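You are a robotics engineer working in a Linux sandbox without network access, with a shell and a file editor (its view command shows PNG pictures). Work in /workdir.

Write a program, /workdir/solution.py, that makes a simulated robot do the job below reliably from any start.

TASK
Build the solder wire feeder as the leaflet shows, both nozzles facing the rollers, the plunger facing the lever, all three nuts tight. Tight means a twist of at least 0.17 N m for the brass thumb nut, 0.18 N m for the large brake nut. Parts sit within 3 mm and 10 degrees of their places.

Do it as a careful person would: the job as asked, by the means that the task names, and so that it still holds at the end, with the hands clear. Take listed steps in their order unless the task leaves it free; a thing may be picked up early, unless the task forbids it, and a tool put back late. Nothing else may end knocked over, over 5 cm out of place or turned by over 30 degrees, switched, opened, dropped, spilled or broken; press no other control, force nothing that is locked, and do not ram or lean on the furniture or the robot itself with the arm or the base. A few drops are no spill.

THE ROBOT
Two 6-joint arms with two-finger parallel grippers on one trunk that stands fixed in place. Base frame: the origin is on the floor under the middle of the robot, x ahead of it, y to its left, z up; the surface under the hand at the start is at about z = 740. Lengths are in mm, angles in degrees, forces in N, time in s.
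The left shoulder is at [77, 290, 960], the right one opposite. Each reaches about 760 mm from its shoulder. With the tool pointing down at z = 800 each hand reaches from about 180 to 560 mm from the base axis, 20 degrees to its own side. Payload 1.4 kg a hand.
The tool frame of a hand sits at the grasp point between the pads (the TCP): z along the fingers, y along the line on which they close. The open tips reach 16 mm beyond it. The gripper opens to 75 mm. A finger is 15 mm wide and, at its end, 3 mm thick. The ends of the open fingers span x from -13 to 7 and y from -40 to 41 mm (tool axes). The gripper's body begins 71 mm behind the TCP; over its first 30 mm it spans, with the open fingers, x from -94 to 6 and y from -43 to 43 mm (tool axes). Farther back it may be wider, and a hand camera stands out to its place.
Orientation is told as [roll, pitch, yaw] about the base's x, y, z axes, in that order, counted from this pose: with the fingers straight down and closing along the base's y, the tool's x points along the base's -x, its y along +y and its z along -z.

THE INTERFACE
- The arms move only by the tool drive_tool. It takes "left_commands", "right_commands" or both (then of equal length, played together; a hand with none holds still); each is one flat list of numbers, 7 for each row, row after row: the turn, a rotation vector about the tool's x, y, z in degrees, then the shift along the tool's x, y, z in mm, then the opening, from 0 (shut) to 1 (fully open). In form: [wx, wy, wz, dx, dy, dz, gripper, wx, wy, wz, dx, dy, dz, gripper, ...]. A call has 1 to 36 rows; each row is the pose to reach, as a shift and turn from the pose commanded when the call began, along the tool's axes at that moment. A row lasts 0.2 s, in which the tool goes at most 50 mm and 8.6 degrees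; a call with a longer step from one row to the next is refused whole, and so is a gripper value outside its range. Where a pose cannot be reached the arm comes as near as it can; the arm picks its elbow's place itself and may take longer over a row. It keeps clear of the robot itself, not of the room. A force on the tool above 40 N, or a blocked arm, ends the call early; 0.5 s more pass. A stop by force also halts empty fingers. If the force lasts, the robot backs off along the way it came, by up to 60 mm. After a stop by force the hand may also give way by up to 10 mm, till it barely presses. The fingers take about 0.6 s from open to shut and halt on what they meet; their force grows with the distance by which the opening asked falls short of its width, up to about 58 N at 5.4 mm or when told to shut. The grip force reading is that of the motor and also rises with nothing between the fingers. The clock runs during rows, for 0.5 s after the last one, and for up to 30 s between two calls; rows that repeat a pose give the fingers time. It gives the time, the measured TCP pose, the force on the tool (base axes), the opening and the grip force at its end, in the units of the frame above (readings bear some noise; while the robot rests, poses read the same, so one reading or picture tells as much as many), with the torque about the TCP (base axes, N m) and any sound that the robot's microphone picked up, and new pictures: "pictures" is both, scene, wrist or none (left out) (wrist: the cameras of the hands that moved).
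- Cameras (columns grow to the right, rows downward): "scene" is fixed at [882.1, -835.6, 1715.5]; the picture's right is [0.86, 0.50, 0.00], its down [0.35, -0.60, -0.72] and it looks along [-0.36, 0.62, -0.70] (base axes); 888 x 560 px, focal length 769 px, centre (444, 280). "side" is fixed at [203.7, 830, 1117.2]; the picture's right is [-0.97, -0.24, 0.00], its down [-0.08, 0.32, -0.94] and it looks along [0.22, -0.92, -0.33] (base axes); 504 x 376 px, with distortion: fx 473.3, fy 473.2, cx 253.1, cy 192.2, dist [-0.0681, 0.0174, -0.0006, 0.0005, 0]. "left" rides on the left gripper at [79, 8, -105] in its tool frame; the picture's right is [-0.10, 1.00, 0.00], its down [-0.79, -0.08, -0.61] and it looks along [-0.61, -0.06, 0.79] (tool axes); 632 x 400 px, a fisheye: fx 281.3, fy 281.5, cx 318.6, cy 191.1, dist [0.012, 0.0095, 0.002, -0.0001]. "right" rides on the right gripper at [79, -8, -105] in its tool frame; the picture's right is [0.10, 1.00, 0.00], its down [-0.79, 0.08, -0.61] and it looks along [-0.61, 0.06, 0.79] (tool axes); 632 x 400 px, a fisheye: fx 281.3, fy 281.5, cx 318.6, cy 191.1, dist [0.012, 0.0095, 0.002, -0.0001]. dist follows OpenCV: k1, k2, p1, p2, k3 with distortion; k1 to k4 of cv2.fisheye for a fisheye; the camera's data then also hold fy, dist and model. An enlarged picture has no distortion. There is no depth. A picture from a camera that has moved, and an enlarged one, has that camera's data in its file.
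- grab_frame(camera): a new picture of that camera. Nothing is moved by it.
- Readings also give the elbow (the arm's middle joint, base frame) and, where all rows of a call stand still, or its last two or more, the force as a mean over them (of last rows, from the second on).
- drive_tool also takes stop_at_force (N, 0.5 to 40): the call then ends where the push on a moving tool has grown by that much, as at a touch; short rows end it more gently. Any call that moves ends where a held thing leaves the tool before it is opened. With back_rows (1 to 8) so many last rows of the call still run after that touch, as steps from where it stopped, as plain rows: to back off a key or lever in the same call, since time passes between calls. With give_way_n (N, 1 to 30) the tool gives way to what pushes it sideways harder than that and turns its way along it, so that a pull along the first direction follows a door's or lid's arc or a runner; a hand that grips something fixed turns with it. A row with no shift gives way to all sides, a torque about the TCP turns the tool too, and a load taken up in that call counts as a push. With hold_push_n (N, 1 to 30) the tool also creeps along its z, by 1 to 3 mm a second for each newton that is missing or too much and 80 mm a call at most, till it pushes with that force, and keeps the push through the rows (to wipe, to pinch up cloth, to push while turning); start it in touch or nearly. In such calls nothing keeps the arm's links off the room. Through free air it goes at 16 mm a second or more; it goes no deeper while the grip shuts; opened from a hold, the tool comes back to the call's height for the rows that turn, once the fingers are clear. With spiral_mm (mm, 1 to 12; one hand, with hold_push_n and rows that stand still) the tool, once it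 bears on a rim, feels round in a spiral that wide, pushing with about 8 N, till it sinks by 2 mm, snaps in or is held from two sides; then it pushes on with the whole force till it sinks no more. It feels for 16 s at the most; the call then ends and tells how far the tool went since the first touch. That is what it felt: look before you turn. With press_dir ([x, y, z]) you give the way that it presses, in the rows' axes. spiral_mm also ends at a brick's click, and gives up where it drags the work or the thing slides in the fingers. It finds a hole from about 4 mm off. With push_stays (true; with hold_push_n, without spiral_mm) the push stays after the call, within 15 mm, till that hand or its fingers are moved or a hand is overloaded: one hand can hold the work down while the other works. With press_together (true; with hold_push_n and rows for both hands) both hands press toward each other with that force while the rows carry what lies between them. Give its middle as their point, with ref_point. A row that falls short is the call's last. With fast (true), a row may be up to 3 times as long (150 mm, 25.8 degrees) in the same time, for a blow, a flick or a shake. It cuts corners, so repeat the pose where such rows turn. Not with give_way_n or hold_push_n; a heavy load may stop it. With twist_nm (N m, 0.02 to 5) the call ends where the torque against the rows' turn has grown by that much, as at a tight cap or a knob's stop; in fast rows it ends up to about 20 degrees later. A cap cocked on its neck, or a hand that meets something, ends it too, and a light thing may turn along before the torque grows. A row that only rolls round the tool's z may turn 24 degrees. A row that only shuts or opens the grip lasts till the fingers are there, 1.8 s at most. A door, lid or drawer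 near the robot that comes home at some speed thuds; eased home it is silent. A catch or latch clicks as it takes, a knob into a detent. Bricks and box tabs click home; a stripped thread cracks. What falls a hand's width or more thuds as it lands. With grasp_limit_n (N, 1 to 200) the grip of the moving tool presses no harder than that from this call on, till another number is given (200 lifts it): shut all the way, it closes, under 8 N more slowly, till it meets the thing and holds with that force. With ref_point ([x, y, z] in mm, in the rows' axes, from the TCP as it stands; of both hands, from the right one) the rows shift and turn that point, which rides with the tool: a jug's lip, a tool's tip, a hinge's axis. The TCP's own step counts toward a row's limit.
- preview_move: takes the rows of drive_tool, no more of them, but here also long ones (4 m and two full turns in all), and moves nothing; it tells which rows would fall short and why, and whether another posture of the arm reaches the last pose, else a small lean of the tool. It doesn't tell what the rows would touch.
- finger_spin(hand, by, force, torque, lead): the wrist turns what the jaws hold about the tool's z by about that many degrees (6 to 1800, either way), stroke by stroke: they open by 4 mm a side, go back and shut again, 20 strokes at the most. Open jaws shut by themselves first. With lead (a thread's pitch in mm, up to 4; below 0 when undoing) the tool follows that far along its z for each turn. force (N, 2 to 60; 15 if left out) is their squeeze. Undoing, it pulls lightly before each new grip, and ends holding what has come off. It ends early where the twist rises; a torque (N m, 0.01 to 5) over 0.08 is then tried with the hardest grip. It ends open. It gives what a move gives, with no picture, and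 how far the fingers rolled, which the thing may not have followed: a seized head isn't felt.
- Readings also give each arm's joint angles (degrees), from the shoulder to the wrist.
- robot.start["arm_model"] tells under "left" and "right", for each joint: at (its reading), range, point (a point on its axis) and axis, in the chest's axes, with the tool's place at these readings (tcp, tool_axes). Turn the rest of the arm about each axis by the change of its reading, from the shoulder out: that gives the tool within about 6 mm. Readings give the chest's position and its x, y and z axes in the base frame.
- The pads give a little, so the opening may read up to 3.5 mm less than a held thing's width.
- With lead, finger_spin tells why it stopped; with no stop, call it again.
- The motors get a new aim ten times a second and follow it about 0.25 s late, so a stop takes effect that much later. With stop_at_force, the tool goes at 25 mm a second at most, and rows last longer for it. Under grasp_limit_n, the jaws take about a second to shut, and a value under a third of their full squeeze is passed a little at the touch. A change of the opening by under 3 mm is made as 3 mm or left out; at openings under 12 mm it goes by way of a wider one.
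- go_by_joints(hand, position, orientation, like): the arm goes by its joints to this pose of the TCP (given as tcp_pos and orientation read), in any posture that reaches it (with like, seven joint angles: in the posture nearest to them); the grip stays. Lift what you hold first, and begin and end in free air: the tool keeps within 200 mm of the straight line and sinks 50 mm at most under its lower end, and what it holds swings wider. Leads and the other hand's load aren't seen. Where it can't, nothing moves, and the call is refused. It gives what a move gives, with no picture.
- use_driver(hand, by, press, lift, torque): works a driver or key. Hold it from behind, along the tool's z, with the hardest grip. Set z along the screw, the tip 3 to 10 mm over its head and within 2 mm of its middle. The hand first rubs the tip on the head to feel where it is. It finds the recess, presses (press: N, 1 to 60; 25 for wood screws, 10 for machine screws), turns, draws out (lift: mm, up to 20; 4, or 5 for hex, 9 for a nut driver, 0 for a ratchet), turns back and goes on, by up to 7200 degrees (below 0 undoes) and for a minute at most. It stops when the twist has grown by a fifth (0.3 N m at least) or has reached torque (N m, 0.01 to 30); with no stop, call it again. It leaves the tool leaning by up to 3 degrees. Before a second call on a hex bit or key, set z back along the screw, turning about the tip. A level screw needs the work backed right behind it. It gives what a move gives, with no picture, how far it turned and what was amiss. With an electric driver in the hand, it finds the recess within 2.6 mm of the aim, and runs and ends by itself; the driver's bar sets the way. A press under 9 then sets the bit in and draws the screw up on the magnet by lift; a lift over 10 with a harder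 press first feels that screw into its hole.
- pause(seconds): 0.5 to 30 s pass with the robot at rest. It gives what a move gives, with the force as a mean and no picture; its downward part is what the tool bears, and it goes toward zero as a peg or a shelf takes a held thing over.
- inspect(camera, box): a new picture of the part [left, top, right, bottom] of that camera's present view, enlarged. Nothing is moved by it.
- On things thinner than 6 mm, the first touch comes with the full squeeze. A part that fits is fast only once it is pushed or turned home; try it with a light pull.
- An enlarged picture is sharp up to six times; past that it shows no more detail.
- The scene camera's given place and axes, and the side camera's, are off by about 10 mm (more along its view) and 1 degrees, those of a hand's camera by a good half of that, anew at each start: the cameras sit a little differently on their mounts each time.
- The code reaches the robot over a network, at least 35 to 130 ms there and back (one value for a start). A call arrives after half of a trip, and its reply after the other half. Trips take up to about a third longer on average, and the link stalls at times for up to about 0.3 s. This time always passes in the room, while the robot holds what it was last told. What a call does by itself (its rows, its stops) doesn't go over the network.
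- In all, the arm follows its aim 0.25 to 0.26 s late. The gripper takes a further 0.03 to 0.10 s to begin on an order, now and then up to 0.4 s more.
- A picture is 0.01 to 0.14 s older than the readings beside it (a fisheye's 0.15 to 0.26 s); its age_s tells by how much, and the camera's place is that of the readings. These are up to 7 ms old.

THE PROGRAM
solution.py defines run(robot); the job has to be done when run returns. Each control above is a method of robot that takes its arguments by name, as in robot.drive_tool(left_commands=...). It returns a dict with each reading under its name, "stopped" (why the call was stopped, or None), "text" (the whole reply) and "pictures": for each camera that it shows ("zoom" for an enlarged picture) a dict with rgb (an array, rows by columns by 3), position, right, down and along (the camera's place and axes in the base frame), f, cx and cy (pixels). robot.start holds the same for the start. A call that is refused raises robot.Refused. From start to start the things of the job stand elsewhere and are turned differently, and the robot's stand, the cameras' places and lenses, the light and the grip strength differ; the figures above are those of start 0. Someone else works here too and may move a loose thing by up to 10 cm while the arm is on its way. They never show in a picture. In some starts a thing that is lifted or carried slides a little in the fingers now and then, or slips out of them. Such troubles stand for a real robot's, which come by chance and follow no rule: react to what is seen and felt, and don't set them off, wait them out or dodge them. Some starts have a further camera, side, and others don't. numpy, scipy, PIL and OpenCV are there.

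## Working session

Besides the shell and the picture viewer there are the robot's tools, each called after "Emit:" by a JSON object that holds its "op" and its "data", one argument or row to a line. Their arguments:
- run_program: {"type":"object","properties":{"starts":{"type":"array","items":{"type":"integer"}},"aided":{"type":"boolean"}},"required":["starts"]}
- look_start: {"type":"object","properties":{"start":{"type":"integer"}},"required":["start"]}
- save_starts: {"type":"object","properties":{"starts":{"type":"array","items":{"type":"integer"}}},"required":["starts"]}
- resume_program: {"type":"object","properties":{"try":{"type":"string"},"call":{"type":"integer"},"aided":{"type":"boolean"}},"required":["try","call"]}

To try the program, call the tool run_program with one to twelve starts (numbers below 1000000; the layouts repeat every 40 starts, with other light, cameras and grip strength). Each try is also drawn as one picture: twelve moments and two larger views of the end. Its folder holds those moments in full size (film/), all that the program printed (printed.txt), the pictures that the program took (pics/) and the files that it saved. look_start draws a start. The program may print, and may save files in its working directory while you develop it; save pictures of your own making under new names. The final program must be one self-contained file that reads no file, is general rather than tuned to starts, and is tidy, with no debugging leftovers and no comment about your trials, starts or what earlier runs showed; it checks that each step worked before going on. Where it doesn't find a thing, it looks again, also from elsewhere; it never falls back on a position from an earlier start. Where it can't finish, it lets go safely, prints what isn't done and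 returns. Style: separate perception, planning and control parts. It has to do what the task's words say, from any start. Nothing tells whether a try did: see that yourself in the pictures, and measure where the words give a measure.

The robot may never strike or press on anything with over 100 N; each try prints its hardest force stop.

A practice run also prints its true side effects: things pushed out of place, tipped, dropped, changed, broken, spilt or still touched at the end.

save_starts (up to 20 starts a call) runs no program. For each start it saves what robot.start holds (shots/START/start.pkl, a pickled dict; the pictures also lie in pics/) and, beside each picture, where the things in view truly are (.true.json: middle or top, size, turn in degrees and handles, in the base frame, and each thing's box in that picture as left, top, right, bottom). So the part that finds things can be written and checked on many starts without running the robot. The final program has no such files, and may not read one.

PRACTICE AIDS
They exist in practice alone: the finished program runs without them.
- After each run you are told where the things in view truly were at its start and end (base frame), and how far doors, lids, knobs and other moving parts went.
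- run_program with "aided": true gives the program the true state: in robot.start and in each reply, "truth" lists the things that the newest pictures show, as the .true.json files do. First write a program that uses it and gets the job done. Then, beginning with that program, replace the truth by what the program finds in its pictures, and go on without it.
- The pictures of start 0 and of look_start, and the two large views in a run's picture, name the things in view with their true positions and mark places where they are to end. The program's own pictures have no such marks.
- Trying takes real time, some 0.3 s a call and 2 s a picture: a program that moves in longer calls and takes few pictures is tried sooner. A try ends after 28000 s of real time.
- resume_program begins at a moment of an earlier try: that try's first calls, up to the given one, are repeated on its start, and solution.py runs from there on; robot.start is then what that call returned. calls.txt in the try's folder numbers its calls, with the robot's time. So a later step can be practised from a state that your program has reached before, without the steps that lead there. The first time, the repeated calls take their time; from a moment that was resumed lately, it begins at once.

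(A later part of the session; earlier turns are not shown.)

Emit:
{"op": "run_program", "data": {
  "starts": [0]
}}

```text
start 0: the program ran to its end; ended at 5 s after 18 calls; force stops 0; side effects: none; picture: runs/004_start0/film.png
truly, at the start (base frame, mm): feeder housing middle [373.0, -12.0, 787.0], turned 158.0 degrees; drive roller middle [333.0, -257.0, 751.0], turned -82.0 degrees; pinch lever middle [452.0, -276.0, 756.0], turned -82.0 degrees; pinch roller middle [341.0, -316.0, 751.0], turned -82.0 degrees; spring block middle [465.0, -390.0, 754.0], turned -82.0 degrees; wire guide middle [396.0, -253.0, 755.0], turned 8.0 degrees; wire guide middle [405.0, -322.0, 755.0], turned 8.0 degrees; spacer sleeve middle [349.0, -375.0, 757.0], turned -82.0 degrees; spacer sleeve middle [355.0, -420.0, 757.0], turned -82.0 degrees; amber roller cover middle [564.0, -52.0, 754.0], turned -94.0 degrees; brake disc middle [450.0, 274.0, 748.0], turned -81.0 degrees; small solder spool middle [538.0, 357.0, 760.0], turned -81.0 degrees; pressure collar middle [461.0, 205.0, 749.0], turned -81.0 degrees; brass thumb nut middle [551.0, 275.0, 751.0], turned 99.0 degrees; brass thumb nut middle [561.0, 216.0, 751.0], turned 99.0 degrees; large brake nut middle [439.0, 343.0, 751.0], turned 99.0 degrees
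truly, at the end (base frame, mm): feeder housing middle [373.0, -12.0, 787.0], turned 158.0 degrees; drive roller middle [333.0, -257.0, 751.0], turned -82.0 degrees; pinch lever middle [452.0, -276.0, 756.0], turned -82.0 degrees; pinch roller middle [341.0, -316.0, 751.0], turned -82.0 degrees; spring block middle [465.0, -390.0, 754.0], turned -82.0 degrees; wire guide middle [396.0, -253.0, 755.0], turned 8.0 degrees; wire guide middle [405.0, -322.0, 755.0], turned 8.0 degrees; spacer sleeve middle [349.0, -375.0, 757.0], turned -82.0 degrees; spacer sleeve middle [355.0, -420.0, 757.0], turned -82.0 degrees; amber roller cover middle [564.0, -52.0, 754.0], turned -94.0 degrees; brake disc middle [450.0, 274.0, 748.0], turned -81.0 degrees; small solder spool middle [538.0, 357.0, 760.0], turned -81.0 degrees; pressure collar middle [461.0, 205.0, 749.0], turned -81.0 degrees; brass thumb nut middle [551.0, 275.0, 751.0], turned 99.0 degrees; brass thumb nut middle [561.0, 216.0, 751.0], turned 99.0 degrees; large brake nut middle [439.0, 343.0, 751.0], turned 99.0 degrees
674118041992
sz1 {'position': array([ 203.7,  830. , 1117.2]), 'right': array([-0.9717, -0.236 ,  0.    ]), 'down': array([-0.0776,  0.3196, -0.9444]), 'along': array([ 0.2229, -0.9177, -0.3289]), 'f': 1584.0, 'cx': 144.6, 'cy': 111.2, 'age_s': 0.022, 'rgb': (376, 504, 3)}
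12.05910325050354
sz2 {'position': array([ 203.7,  830. , 1117.2]), 'right': array([-0.9717, -0.236 ,  0.    ]), 'down': array([-0.0776,  0.3196, -0.9444]), 'along': array([ 0.2229, -0.9177, -0.3289]), 'f': 1371.5, 'cx': 571.0, 'cy': -144.0, 'age_s': 0.032, 'rgb': (376, 504, 3)}
12.563849210739136
sz3 {'position': array([ 203.7,  830. , 1117.2]), 'right': array([-0.9717, -0.236 ,  0.    ]), 'down': array([-0.0776,  0.3196, -0.9444]), 'along': array([ 0.2229, -0.9177, -0.3289]), 'f': 2164.2, 'cx': 105.5, 'cy': 243.9, 'age_s': 0.052, 'rgb': (376, 504, 3)}
13.069220542907715
sz4 {'position': array([ 203.7,  830. , 1117.2]), 'right': array([-0.9717, -0.236 ,  0.    ]), 'down': array([-0.0776,  0.3196, -0.9444]), 'along': array([ 0.2229, -0.9177, -0.3289]), 'f': 2955.8, 'cx': 615.7, 'cy': 76.5, 'age_s': 0.029, 'rgb': (376, 504, 3)}
13.933344602584839
cz0 {'position': array([ 882.1, -835.6, 1715.5]), 'right': array([0.8634, 0.5045, 0.    ]), 'down': array([ 0.3512, -0.601 , -0.7179]), 'along': array([-0.3622,  0.6199, -0.6961]), 'f': 3446.4, 'cx': 529.1, 'cy': 313.6, 'age_s': 0.041, 'rgb': (560, 888, 3)}
14.793328046798706
cz1 {'position': array([ 882.1, -835.6, 1715.5]), 'right': array([0.8634, 0.5045, 0.    ]), 'down': array([ 0.3512, -0.601 , -0.7179]), 'along': array([-0.3622,  0.6199, -0.6961]), 'f': 4534.8, 'cx': 1027.6, 'cy': -324.2, 'age_s': 0.025, 'rgb': (560, 888, 3)}
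15.667862176895142
cz2 {'position': array([ 882.1, -835.6, 1715.5]), 'right': array([0.8634, 0.5045, 0.    ]), 'down': array([ 0.3512, -0.601 , -0.7179]), 'along': array([-0.3622,  0.6199, -0.6961]), 'f': 4786.7, 'cx': 1308.9, 'cy': -684.4, 'age_s': 0.031, 'rgb': (560, 888, 3)}
16.559672594070435
cz3 {'position': array([ 882.1, -835.6, 1715.5]), 'right': array([0.8634, 0.5045, 0.    ]), 'down': array([ 0.3512, -0.601 , -0.7179]), 'along': array([-0.3622,  0.6199, -0.6961]), 'f': 4534.8, 'cx': 54.9, 'cy': 0.0, 'age_s': 0.038, 'rgb': (560, 888, 3)}
17.527470588684082
cz4 {'position': array([ 882.1, -835.6, 1715.5]), 'right': array([0.8634, 0.5045, 0.    ]), 'down': array([ 0.3512, -0.601 , -0.7179]), 'along': array([-0.3622,  0.6199, -0.6961]), 'f': 4786.7, 'cx': -277.8, 'cy': 746.7, 'age_s': 0.045, 'rgb': (560, 888, 3)}
```

```bash
cd /workdir/runs/004_start0; ls . pics film; head -c 3500 printed.txt; cat calls.txt
```

```text
.:
calls.txt
cz0.png
cz1.png
cz2.png
cz3.png
cz4.png
film
film.png
l0.png
lz0.png
lz1.png
lz2.png
lz3.png
lz4.png
pics
printed.txt
solution.py
sz0.png
sz1.png
sz2.png
sz3.png
sz4.png

film:
00_0s.png
01_0s.png
02_0s.png
03_0s.png
04_0s.png
05_0s.png
06_5s.png
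07_5s.png
08_5s.png
09_5s.png
10_5s.png
11_5s.png

pics:
000_left.json
000_left.png
000_right.json
000_right.png
000_scene.json
000_scene.png
000_side.json
000_side.png
003_right.json
003_right.png
004_zoom.json
004_zoom.png
005_zoom.json
005_zoom.png
006_zoom.json
006_zoom.png
007_zoom.json
007_zoom.png
008_zoom.json
008_zoom.png
009_zoom.json
009_zoom.png
010_zoom.json
010_zoom.png
011_zoom.json
011_zoom.png
012_zoom.json
012_zoom.png
013_zoom.json
013_zoom.png
014_zoom.json
014_zoom.png
015_zoom.json
015_zoom.png
016_zoom.json
016_zoom.png
017_zoom.json
017_zoom.png
018_zoom.json
018_zoom.png
/workdir/runs/004_start0 ['Refused', 'start']
t: 1.2
left_tcp_pos: [301.9, 329.7, 999.5]
left_orientation: [0.4, -0.3, 1.8]
left_contact_force: [2.8, 0.9, 1.2]
left_ft_torque: [-0.04, -0.04, 0.01]
left_opening: 75.1
left_finger_force: 0.0
left_joint angles: [-6.0, 3.1, 0.0, 96.9, 79.6, 90.4, -4.2]
left_elbow: [94.0, 304.1, 1224.1]
right_tcp_pos: [303.3, -139.3, 969.8]
right_orientation: [0.7, -0.2, 0.7]
right_contact_force: [-1.0, 0.2, -0.3]
right_ft_torque: [-0.01, -0.02, -0.01]
right_opening: 75.1
right_finger_force: 0.1
right_joint angles: [29.0, 12.0, 0.0, 93.6, 73.9, 89.5, 28.4]
right_elbow: [126.0, -263.9, 1217.8]
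chest position: [-0.1, -0.0, 959.9]
chest axes: [[1.0, 0.0001, 0.0], [-0.0001, 1.0, 0.0], [0.0, 0.0, 1.0]] 0.9938325881958008
t: 2.6
left_tcp_pos: [301.6, 330.8, 999.5]
left_orientation: [0.3, -0.3, 0.4]
left_contact_force: [1.8, 0.5, 1.6]
left_ft_torque: [0.05, -0.03, 0.02]
left_opening: 75.1
left_finger_force: 0.0
left_joint angles: [-6.1, 3.1, 0.0, 97.0, 79.6, 90.2, -5.7]
left_elbow: [94.0, 304.1, 1224.1]
right_tcp_pos: [555.8, -38.0, 1088.1]
right_orientation: [1.6, -53.8, -0.8]
right_contact_force: [-3.1, -3.6, -1.8]
right_ft_torque: [0.04, 0.07, 0.03]
right_opening: 75.1
right_finger_force: 0.0
right_joint angles: [33.7, 36.8, 0.0, 43.9, 50.3, 115.7, 21.8]
right_elbow: [207.9, -201.1, 1171.1]
chest position: [-0.1, -0.0, 959.9]
chest axes: [[1.0, 0.0, 0.0], [0.0, 1.0, 0.0], [0.0, 0.0, 1.0]] 1.7477359771728516
taken 3.438488245010376
l0 {'position': array([ 425.3,  -46.4, 1086.2]), 'right': array([-0.0623,  0.9957, -0.0685]), 'down': array([-0.0353,  0.0664,  0.9972]), 'along': array([0.9975, 0.0645, 0.0311]), 'f': 281.3, 'cx': 318.6, 'cy': 191.1, 'fy': 281.5, 'dist': array([ 0.012 ,  0.0095,  0.002 , -0.0001]), 'model': 'fisheye', 'age_s': 0.163, 'rgb': (400, 632, 3)}
1.59 times; it has an f, cx and cy of its own 5.3843913078308105
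lz0 {'position': array([ 426.1,  -47.1, 1086.3]), 'right': array([-0.0597,  0.9957, -0.0717]), 'down': array([-0.0386,  0.0695,  0.9969]), 'along': array([0.9975, 0.0623, 0.0343]), 'f': 448.5, 'cx': 312.2, 'cy': 509.6, 'age_s': 0.16, 'rgb': (632, 632, 3)}
3.20 times; it has an f, cx and cy of its own 6.357813119888306
lz1 {'position': array([ 426.3,  -47.2, 1086.4]), 'right': array([-0.0591,  0.9956, -0.0728]), 'down': array([-0.0395,  0.0705,  0.9968]), 'along': array([0.9975, 0.0618, 0.0352]), 'f': 899.9, 'cx': 626.6, 'cy': 869.2, 'age_s': 0.18, 'rgb': (632, 632, 3)}
3.18 times; it has an f, cx and cy of its own 7.366850137710571
lz2 {'position': array([ 426.3,  -47.2, 1086.4]), 'right': array([-0.0589,  0.9956, -0.0732]), 'down': array([-0.0398,  0.0709,  0.9967]), 'along': array([0.9975, 0.0616, 0.0355]), 'f': 893.6, 'cx': -5.0, 'cy': 867.2, 'age_s': 0.177, 'rgb': (632, 632, 3)}
3.66 times; it has an f, cx and cy of its own 8.726589918136597
lz3 {'position': array([ 426.4,  -47.2, 1086.4]), 'right': array([-0.0589,  0.9956, -0.0733]), 'down': array([-0.0399,  0.071 ,  0.9967]), 'along': array([0.9975, 0.0616, 0.0356]), 'f': 1028.8, 'cx': 626.3, 'cy': 530.7, 'age_s': 0.174, 'rgb': (632, 632, 3)}
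3.64 times; it has an f, cx and cy of its own 9.96630859375
lz4 {'position': array([ 426.4,  -47.2, 1086.4]), 'right': array([-0.0589,  0.9956, -0.0734]), 'down': array([-0.04  ,  0.0711,  0.9967]), 'along': array([0.9975, 0.0616, 0.0356]), 'f': 1022.9, 'cx': -5.2, 'cy': 530.4, 'age_s': 0.161, 'rgb': (632, 632, 3)}
10.978841543197632
sz0 {'position': array([ 203.7,  830. , 1117.2]), 'right': a1 1.2 s go_by_joints
2 2.6 s go_by_joints
3 2.7 s grab_frame
4 2.8 s inspect
5 2.9 s inspect
6 3.1 s inspect
7 3.2 s inspect
8 3.3 s inspect
9 3.5 s inspect
10 3.6 s inspect
11 3.7 s inspect
12 3.8 s inspect
13 3.9 s inspect
14 4.0 s inspect
15 4.2 s inspect
16 4.3 s inspect
17 4.5 s inspect
18 4.6 s inspect
```

View /workdir/runs/004_start0/film.png

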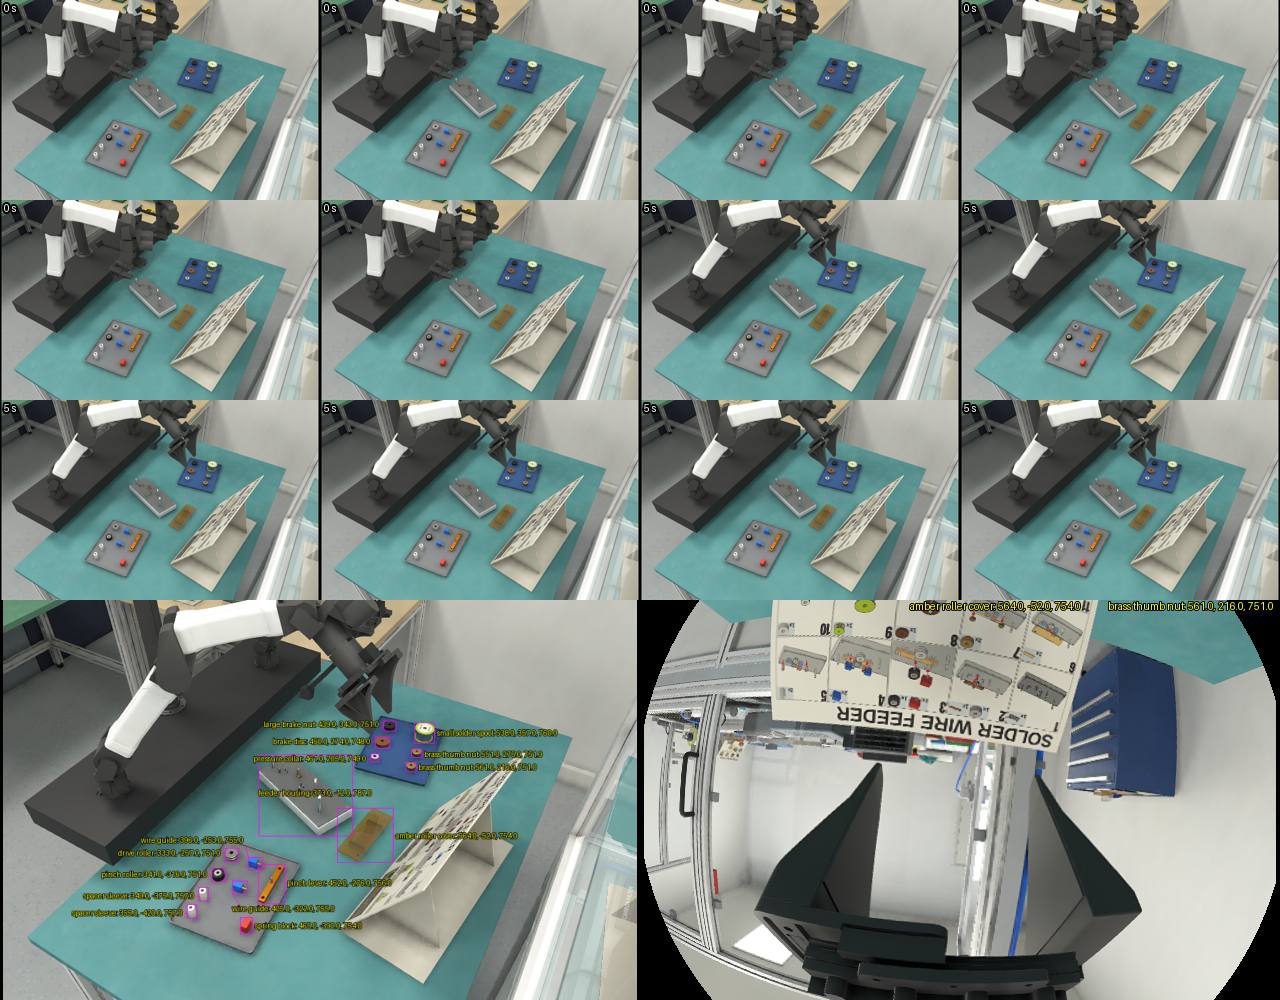

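```bash
cd /workdir; cat > dev/mont.py <<'E'
import sys,cv2,numpy as np
def mont(files,out,cols=2,rot=False,scale=1.0,label=True):
    ims=[cv2.imread(f) if isinstance(f,str) else f for f in files]
    if rot: ims=[np.ascontiguousarray(i[::-1,::-1]) for i in ims]
    if scale!=1: ims=[cv2.resize(i,None,fx=scale,fy=scale,interpolation=cv2.INTER_AREA if scale<1 else cv2.INTER_CUBIC) for i in ims]
    h=max(i.shape[0] for i in ims); w=max(i.shape[1] for i in ims)
    rows=(len(ims)+cols-1)//cols
    M=np.zeros((rows*h,cols*w,3),np.uint8)
    for k,i in enumerate(ims):
        if label and isinstance(files[k],str): cv2.putText(i,files[k].split('/')[-1][:-4],(3,14),0,0.5,(0,255,255),1)
        M[k//cols*h:k//cols*h+i.shape[0],k%cols*w:k%cols*w+i.shape[1]]=i
    cv2.imwrite(out,M)
if __name__=='__main__':
    import argparse
    a=argparse.ArgumentParser(); a.add_argument('f',nargs='+'); a.add_argument('-c',type=int,default=2); a.add_argument('-r',action='store_true'); a.add_argument('-s',type=float,default=1); a.add_argument('-o',default='/workdir/dev/m.png')
    a=a.parse_args(); mont(a.f,a.o,a.c,a.r,a.s)
E
python3 dev/mont.py runs/004_start0/cz*.png runs/004_start0/sz2.png
cat > solution.py <<'E'
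import numpy as np, cv2, time, os
def save(n,p):
    cv2.imwrite(n+'.png',p['rgb'][:,:,::-1])
def run(robot):
    r=robot.go_by_joints(hand='left',position=[300,330,1000],orientation=[0,0,0])
    r=robot.go_by_joints(hand='right',position=[620,-40,1020],orientation=[0,-45,0])
    robot.pause(seconds=1)
    r=robot.grab_frame(camera='right'); save('l0',r['pictures']['right'])
    i=0
    for y in (0,70,140):
        for x in (110,190,270,350):
            r=robot.inspect(camera='right',box=[x,y,x+110,y+100]); save(f'lz{i:02d}',r['pictures']['zoom']); i+=1
E
```

```text
(no output)
```

View /workdir/dev/m.png

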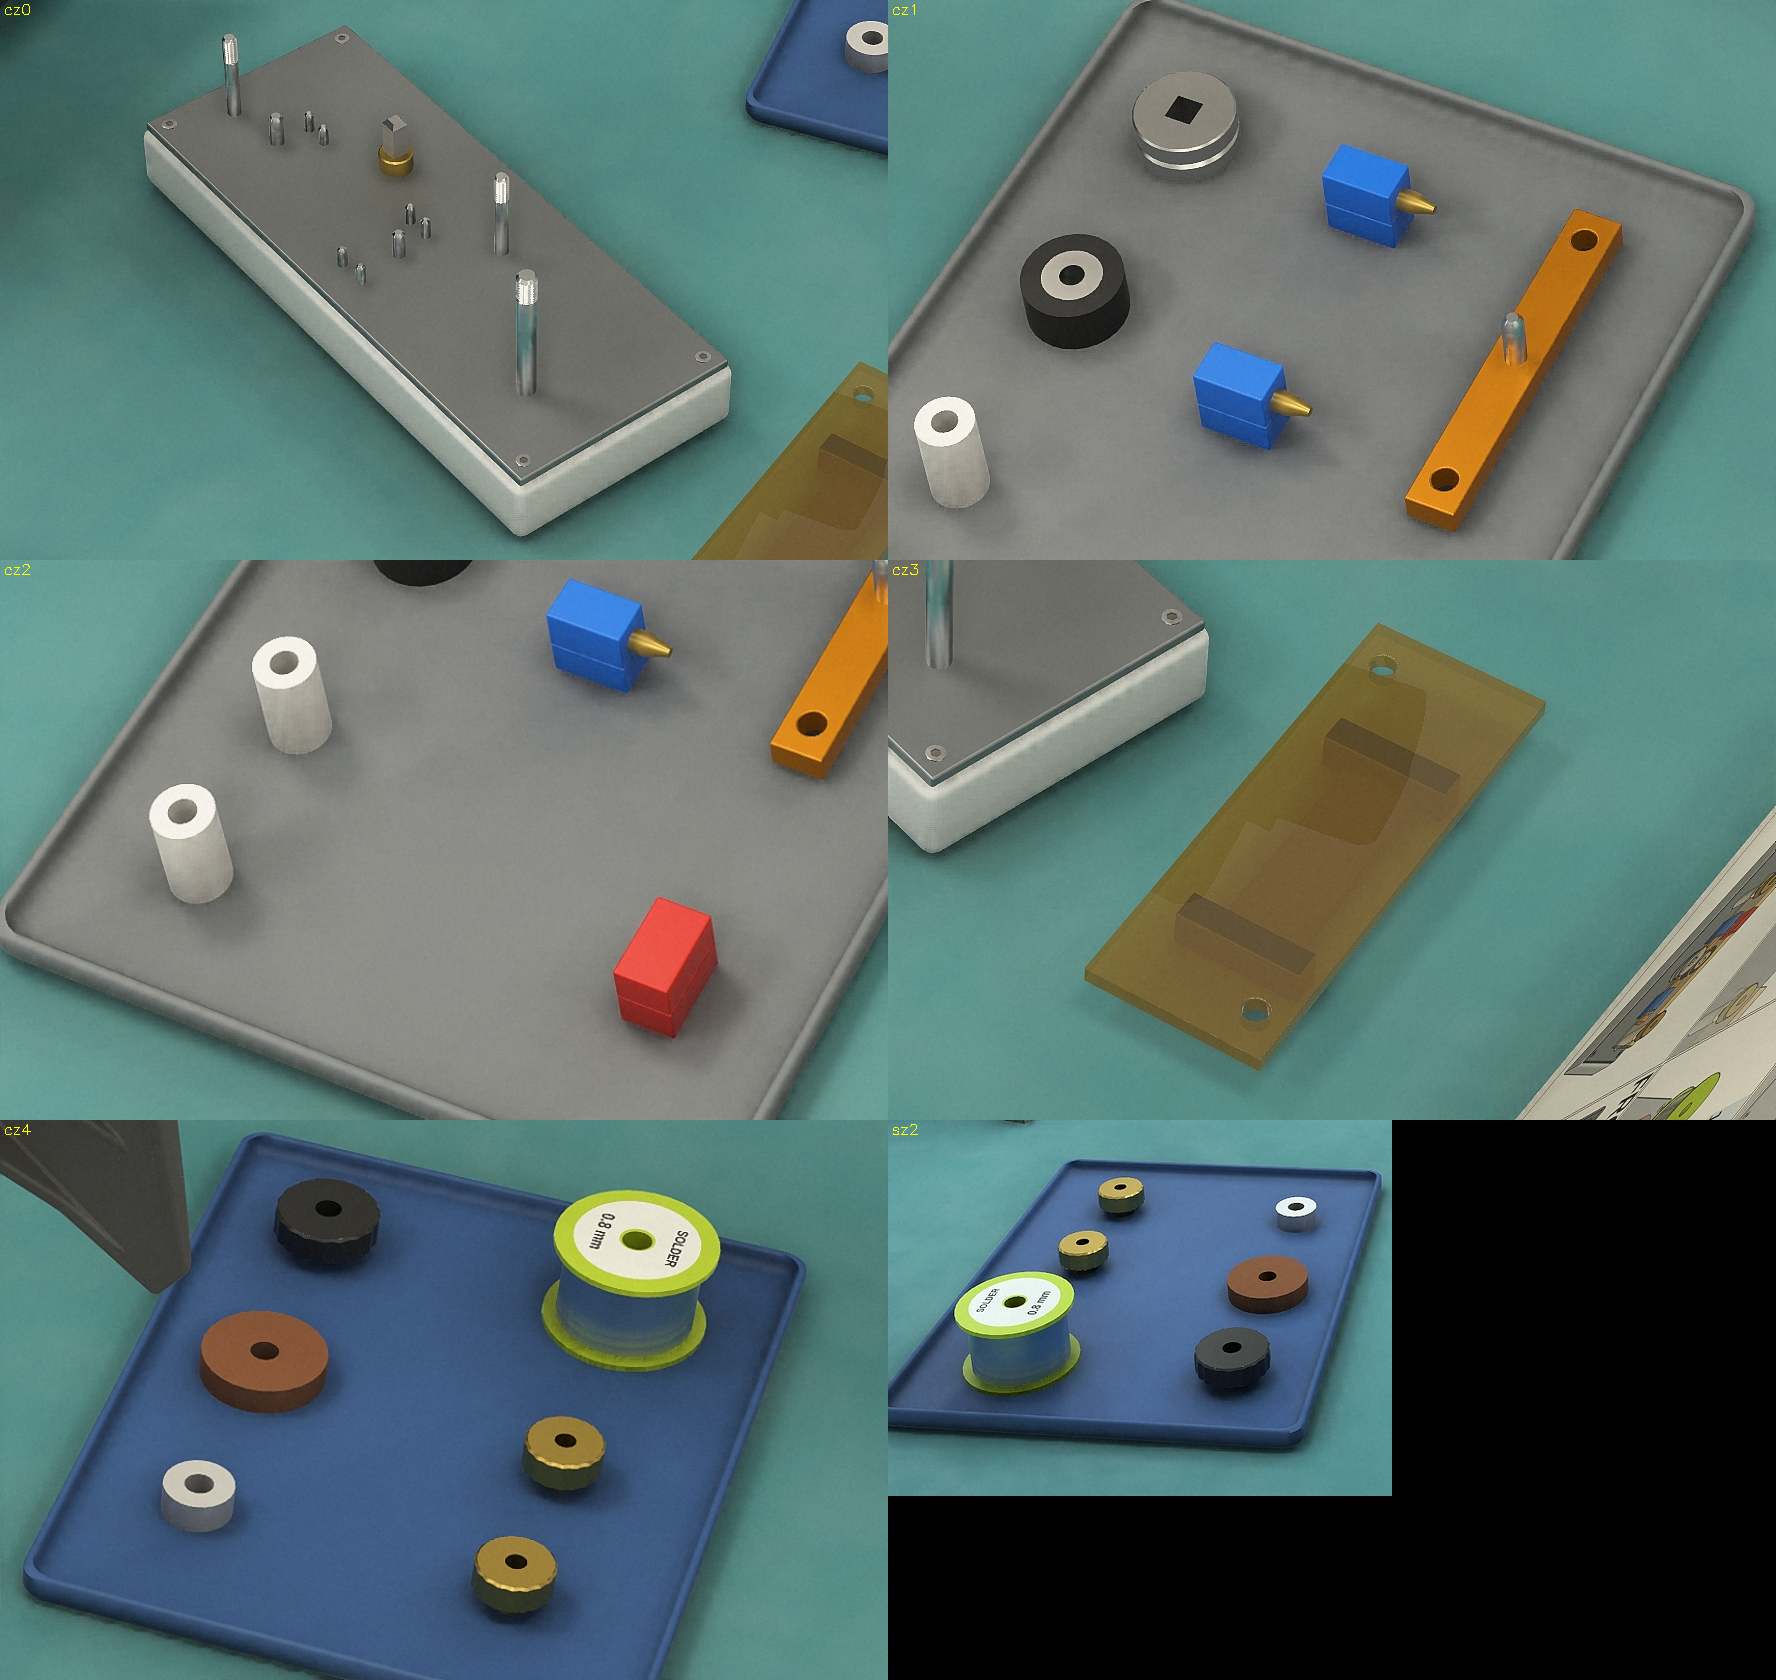

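Emit:
{"op": "run_program", "data": {
  "starts": [0]
}}

```text
start 0: the program crashed; ended at 1 s after 2 calls; force stops 0; side effects: none; picture: runs/005_start0/film.png
truly, at the start (base frame, mm): feeder housing middle [373.0, -12.0, 787.0], turned 158.0 degrees; drive roller middle [333.0, -257.0, 751.0], turned -82.0 degrees; pinch lever middle [452.0, -276.0, 756.0], turned -82.0 degrees; pinch roller middle [341.0, -316.0, 751.0], turned -82.0 degrees; spring block middle [465.0, -390.0, 754.0], turned -82.0 degrees; wire guide middle [396.0, -253.0, 755.0], turned 8.0 degrees; wire guide middle [405.0, -322.0, 755.0], turned 8.0 degrees; spacer sleeve middle [349.0, -375.0, 757.0], turned -82.0 degrees; spacer sleeve middle [355.0, -420.0, 757.0], turned -82.0 degrees; amber roller cover middle [564.0, -52.0, 754.0], turned -94.0 degrees; brake disc middle [450.0, 274.0, 748.0], turned -81.0 degrees; small solder spool middle [538.0, 357.0, 760.0], turned -81.0 degrees; pressure collar middle [461.0, 205.0, 749.0], turned -81.0 degrees; brass thumb nut middle [551.0, 275.0, 751.0], turned 99.0 degrees; brass thumb nut middle [561.0, 216.0, 751.0], turned 99.0 degrees; large brake nut middle [439.0, 343.0, 751.0], turned 99.0 degrees
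truly, at the end (base frame, mm): feeder housing middle [373.0, -12.0, 787.0], turned 158.0 degrees; drive roller middle [333.0, -257.0, 751.0], turned -82.0 degrees; pinch lever middle [452.0, -276.0, 756.0], turned -82.0 degrees; pinch roller middle [341.0, -316.0, 751.0], turned -82.0 degrees; spring block middle [465.0, -390.0, 754.0], turned -82.0 degrees; wire guide middle [396.0, -253.0, 755.0], turned 8.0 degrees; wire guide middle [405.0, -322.0, 755.0], turned 8.0 degrees; spacer sleeve middle [349.0, -375.0, 757.0], turned -82.0 degrees; spacer sleeve middle [355.0, -420.0, 757.0], turned -82.0 degrees; amber roller cover middle [564.0, -52.0, 754.0], turned -94.0 degrees; brake disc middle [450.0, 274.0, 748.0], turned -81.0 degrees; small solder spool middle [538.0, 357.0, 760.0], turned -81.0 degrees; pressure collar middle [461.0, 205.0, 749.0], turned -81.0 degrees; brass thumb nut middle [551.0, 275.0, 751.0], turned 99.0 degrees; brass thumb nut middle [561.0, 216.0, 751.0], turned 99.0 degrees; large brake nut middle [439.0, 343.0, 751.0], turned 99.0 degrees
Traceback (most recent call last):
  File "solution.py", line 6, in run
    r=robot.go_by_joints(hand='right',position=[620,-40,1020],orientation=[0,-45,0])
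Refused: it found no way there; nothing moved
```

```bash
cd /workdir; sed -i 's/position=\[620,-40,1020\],orientation=\[0,-45,0\]/position=[570,-60,1020],orientation=[0,-42,0]/' solution.py
```

```text
(no output)
```

Emit:
{"op": "run_program", "data": {
  "starts": [0]
}}

```text
start 0: the program ran to its end; ended at 6 s after 16 calls; force stops 0; side effects: none; picture: runs/006_start0/film.png
truly, at the start (base frame, mm): feeder housing middle [373.0, -12.0, 787.0], turned 158.0 degrees; drive roller middle [333.0, -257.0, 751.0], turned -82.0 degrees; pinch lever middle [452.0, -276.0, 756.0], turned -82.0 degrees; pinch roller middle [341.0, -316.0, 751.0], turned -82.0 degrees; spring block middle [465.0, -390.0, 754.0], turned -82.0 degrees; wire guide middle [396.0, -253.0, 755.0], turned 8.0 degrees; wire guide middle [405.0, -322.0, 755.0], turned 8.0 degrees; spacer sleeve middle [349.0, -375.0, 757.0], turned -82.0 degrees; spacer sleeve middle [355.0, -420.0, 757.0], turned -82.0 degrees; amber roller cover middle [564.0, -52.0, 754.0], turned -94.0 degrees; brake disc middle [450.0, 274.0, 748.0], turned -81.0 degrees; small solder spool middle [538.0, 357.0, 760.0], turned -81.0 degrees; pressure collar middle [461.0, 205.0, 749.0], turned -81.0 degrees; brass thumb nut middle [551.0, 275.0, 751.0], turned 99.0 degrees; brass thumb nut middle [561.0, 216.0, 751.0], turned 99.0 degrees; large brake nut middle [439.0, 343.0, 751.0], turned 99.0 degrees
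truly, at the end (base frame, mm): feeder housing middle [373.0, -12.0, 787.0], turned 158.0 degrees; drive roller middle [333.0, -257.0, 751.0], turned -82.0 degrees; pinch lever middle [452.0, -276.0, 756.0], turned -82.0 degrees; pinch roller middle [341.0, -316.0, 751.0], turned -82.0 degrees; spring block middle [465.0, -390.0, 754.0], turned -82.0 degrees; wire guide middle [396.0, -253.0, 755.0], turned 8.0 degrees; wire guide middle [405.0, -322.0, 755.0], turned 8.0 degrees; spacer sleeve middle [349.0, -375.0, 757.0], turned -82.0 degrees; spacer sleeve middle [355.0, -420.0, 757.0], turned -82.0 degrees; amber roller cover middle [564.0, -52.0, 754.0], turned -94.0 degrees; brake disc middle [450.0, 274.0, 748.0], turned -81.0 degrees; small solder spool middle [538.0, 357.0, 760.0], turned -81.0 degrees; pressure collar middle [461.0, 205.0, 749.0], turned -81.0 degrees; brass thumb nut middle [551.0, 275.0, 751.0], turned 99.0 degrees; brass thumb nut middle [561.0, 216.0, 751.0], turned 99.0 degrees; large brake nut middle [439.0, 343.0, 751.0], turned 99.0 degrees
```

```bash
cd /workdir; python3 dev/mont.py $(ls -r runs/006_start0/lz*.png) -c 4 -r -s 0.78; python3 dev/mont.py runs/006_start0/l0.png -c 1 -r -s 2 -o dev/m2.png
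```

```text
(no output)
```

View /workdir/dev/m.png

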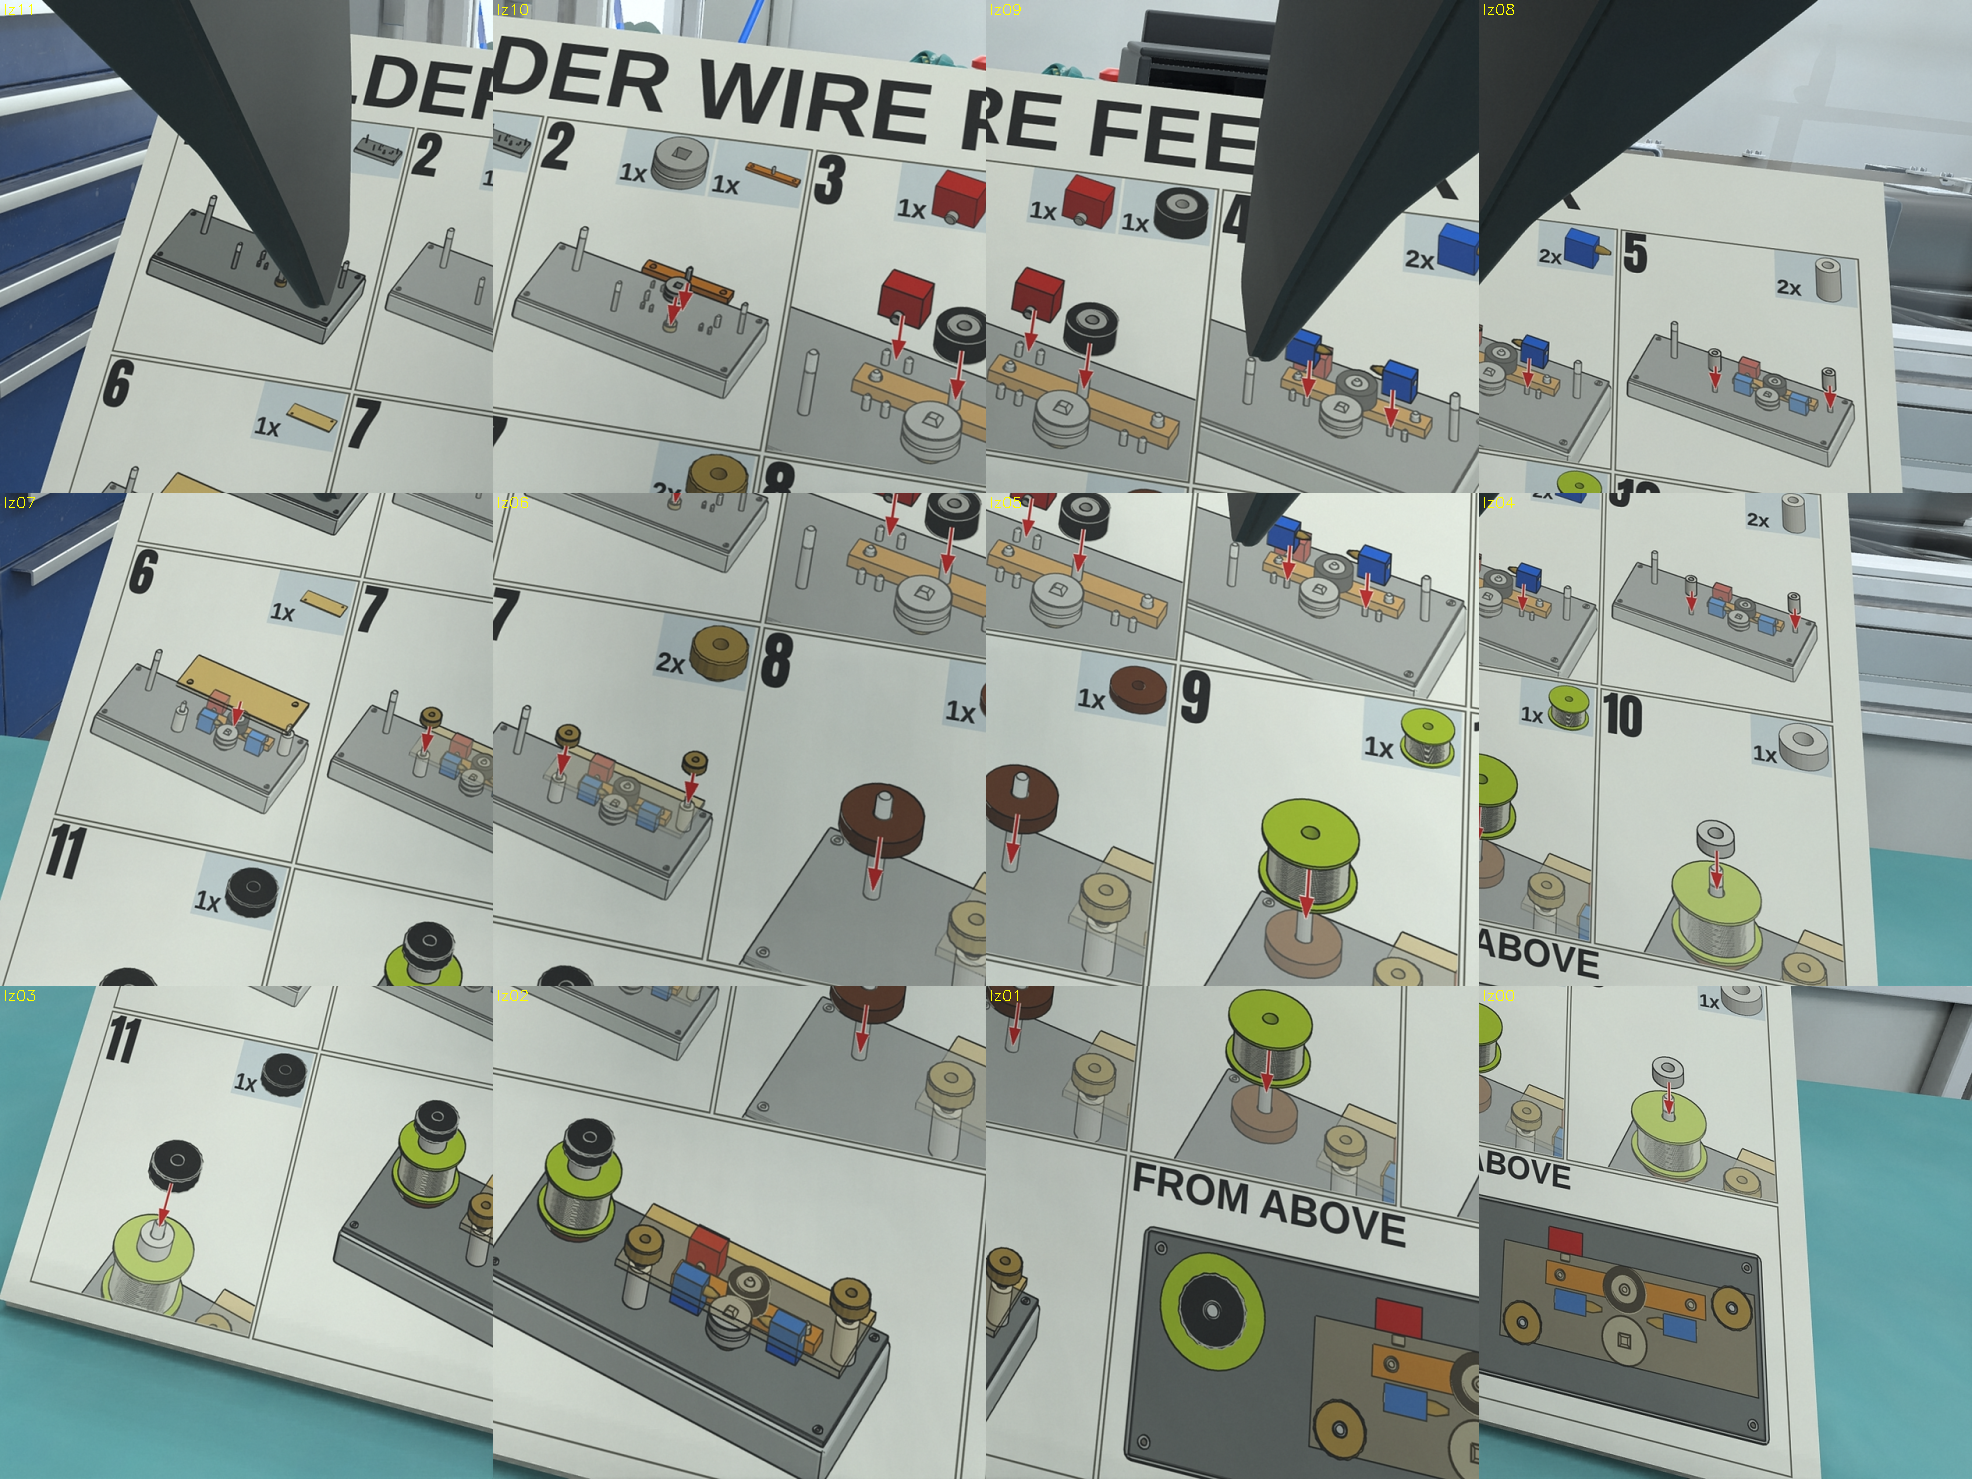

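View /workdir/dev/m2.png

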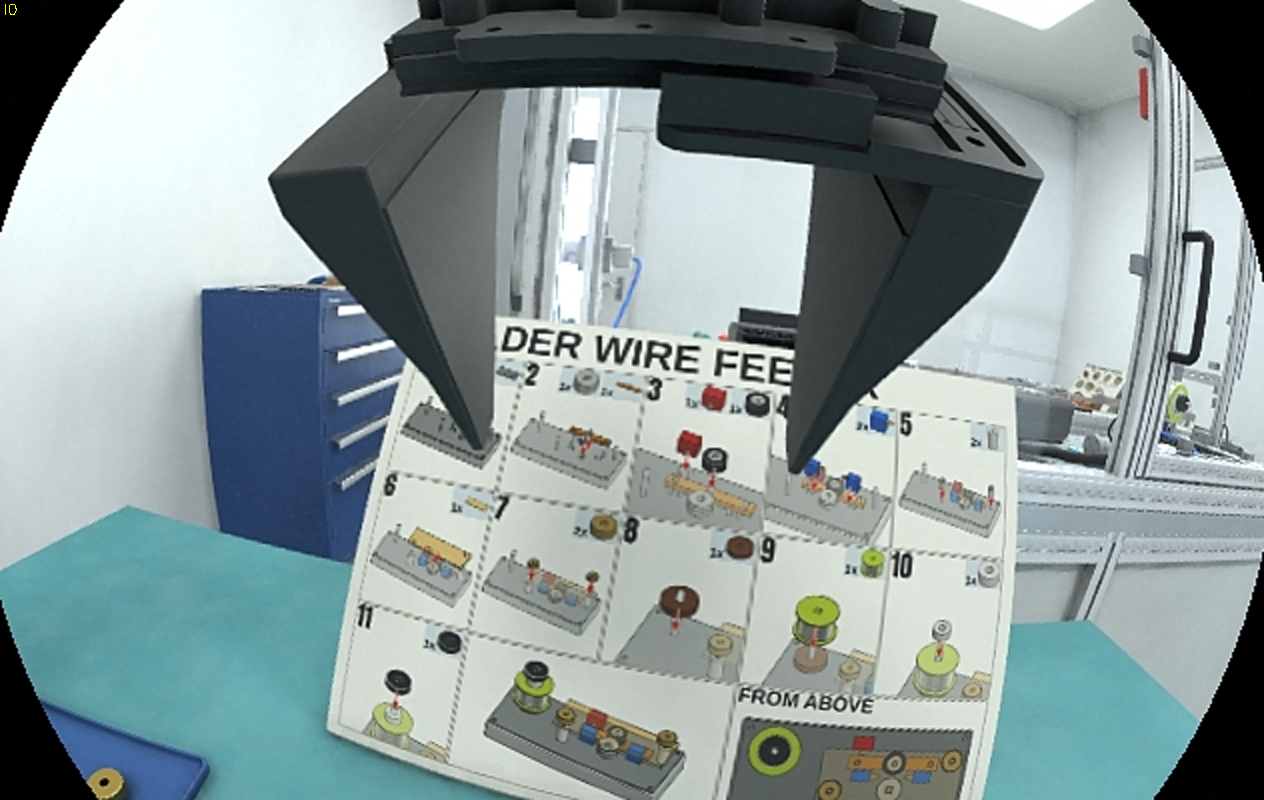

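```bash
cd /workdir
cat > dev/lib0.py <<'E'
import numpy as np, cv2, pickle, time
from scipy.spatial.transform import Rotation as Rot
R0=np.diag([-1.,1,-1])
def rpy2R(o): return Rot.from_euler('xyz',o,degrees=True).as_matrix()@R0
def R2rpy(R): return Rot.from_matrix(R@R0).as_euler('xyz',degrees=True)
def T(R,p):
    M=np.eye(4); M[:3,:3]=R; M[:3,3]=p; return M
def pose(r,h): return T(rpy2R(r[h+'_orientation']),r[h+'_tcp_pos'])
def P(x,y,z,yaw=0,tilt=0,roll=0): return T(rpy2R([roll,-tilt,yaw]),[x,y,z])
class Bot:
    def __init__(s,robot):
        s.r=robot; s.last=robot.start; s.cmd={h:pose(s.last,h) for h in('left','right')}; s.log=[]
    def note(s,tag,r):
        if 'left_tcp_pos' in r: s.last=r
        s.log.append((tag,{h:s.cmd[h].copy() for h in s.cmd},r,{k:v for k,v in s.last.items() if k!='pictures'})); return r
    def joints(s,h,M):
        r=s.r.go_by_joints(hand=h,position=list(M[:3,3]),orientation=list(R2rpy(M[:3,:3]))); s.cmd[h]=M.copy(); return s.note('j',r)
    def rows(s,h,Ms,g,**k):
        rows=[]
        for M in Ms:
            D=np.linalg.inv(s.cmd[h])@M
            rows+=list(Rot.from_matrix(D[:3,:3]).as_rotvec(degrees=True))+list(D[:3,3])+[g]
        r=s.r.drive_tool(**{h+'_commands':[float(x) for x in rows]},**k); s.cmd[h]=Ms[-1].copy(); return s.note('d',r)
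    def line(s,h,M,g=1,v=30,hold=0,**k):
        A=s.cmd[h]; w=Rot.from_matrix(A[:3,:3].T@M[:3,:3]).as_rotvec(); d=M[:3,3]-A[:3,3]
        n=max(1,int(np.ceil(max(np.linalg.norm(d)/v,np.degrees(np.linalg.norm(w))/7))))
        return s.rows(h,[T(A[:3,:3]@Rot.from_rotvec(w*i/n).as_matrix(),A[:3,3]+d*i/n) for i in range(1,n+1)]+[M]*hold,g,**k)
    def pause(s,t): return s.note('p',s.r.pause(seconds=t))
    def zoom(s,c,box,name):
        r=s.note(name,s.r.inspect(camera=c,box=box)); p=r['pictures']['zoom']; cv2.imwrite(name+'.png',p['rgb'][:,:,::-1]); return p
    def grab(s,c,name):
        r=s.note(name,s.r.grab_frame(camera=c)); p=r['pictures'][c]; cv2.imwrite(name+'.png',p['rgb'][:,:,::-1]); return p
    def show(s,h,tag=''):
        M=pose(s.last,h); C=s.cmd[h]
        print(tag,'t',s.last['t'],'err',(M[:3,3]-C[:3,3]).round(1),Rot.from_matrix(M[:3,:3]@C[:3,:3].T).as_rotvec(degrees=True).round(1),'F',s.last[h+'_contact_force'],s.last[h+'_ft_torque'],'q',s.last[h+'_joint angles'],s.last[h+'_opening'],s.last['stopped'])
    def dump(s): pickle.dump(s.log,open('log.pkl','wb'))
E
cat > solution.py <<'E'
import sys; sys.path.insert(0,'/workdir/dev')
from lib0 import *
def run(robot):
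    b=Bot(robot); h='right'
    try:
        b.joints('left',P(300,330,1000))
        b.line(h,P(380,-20,900,yaw=40)); b.show(h,'arrive')
        for i in range(6): b.pause(.5); b.show(h,'pause')
        b.grab(h,'f0')
        for i,box in enumerate([[0,0,632,400],[118,0,518,400],[118,0,518,250],[168,20,468,320]]):
            t=time.time(); p=b.zoom(h,box,f'w{i}'); print(box,p['f'],p['cx'],p['cy'],p['rgb'].shape,time.time()-t, b.log[-1][2].keys())
        for ax in range(3):
            for st in (1,1,1,1,-1,-1,-1,-1):
                M=b.cmd[h].copy(); M[ax,3]+=st; t=time.time(); b.line(h,M); b.show(h,f'step{ax} {st} {time.time()-t:.2f}')
            b.pause(2); b.show(h,'pause')
    finally: b.dump()
E
```

```text
(no output)
```

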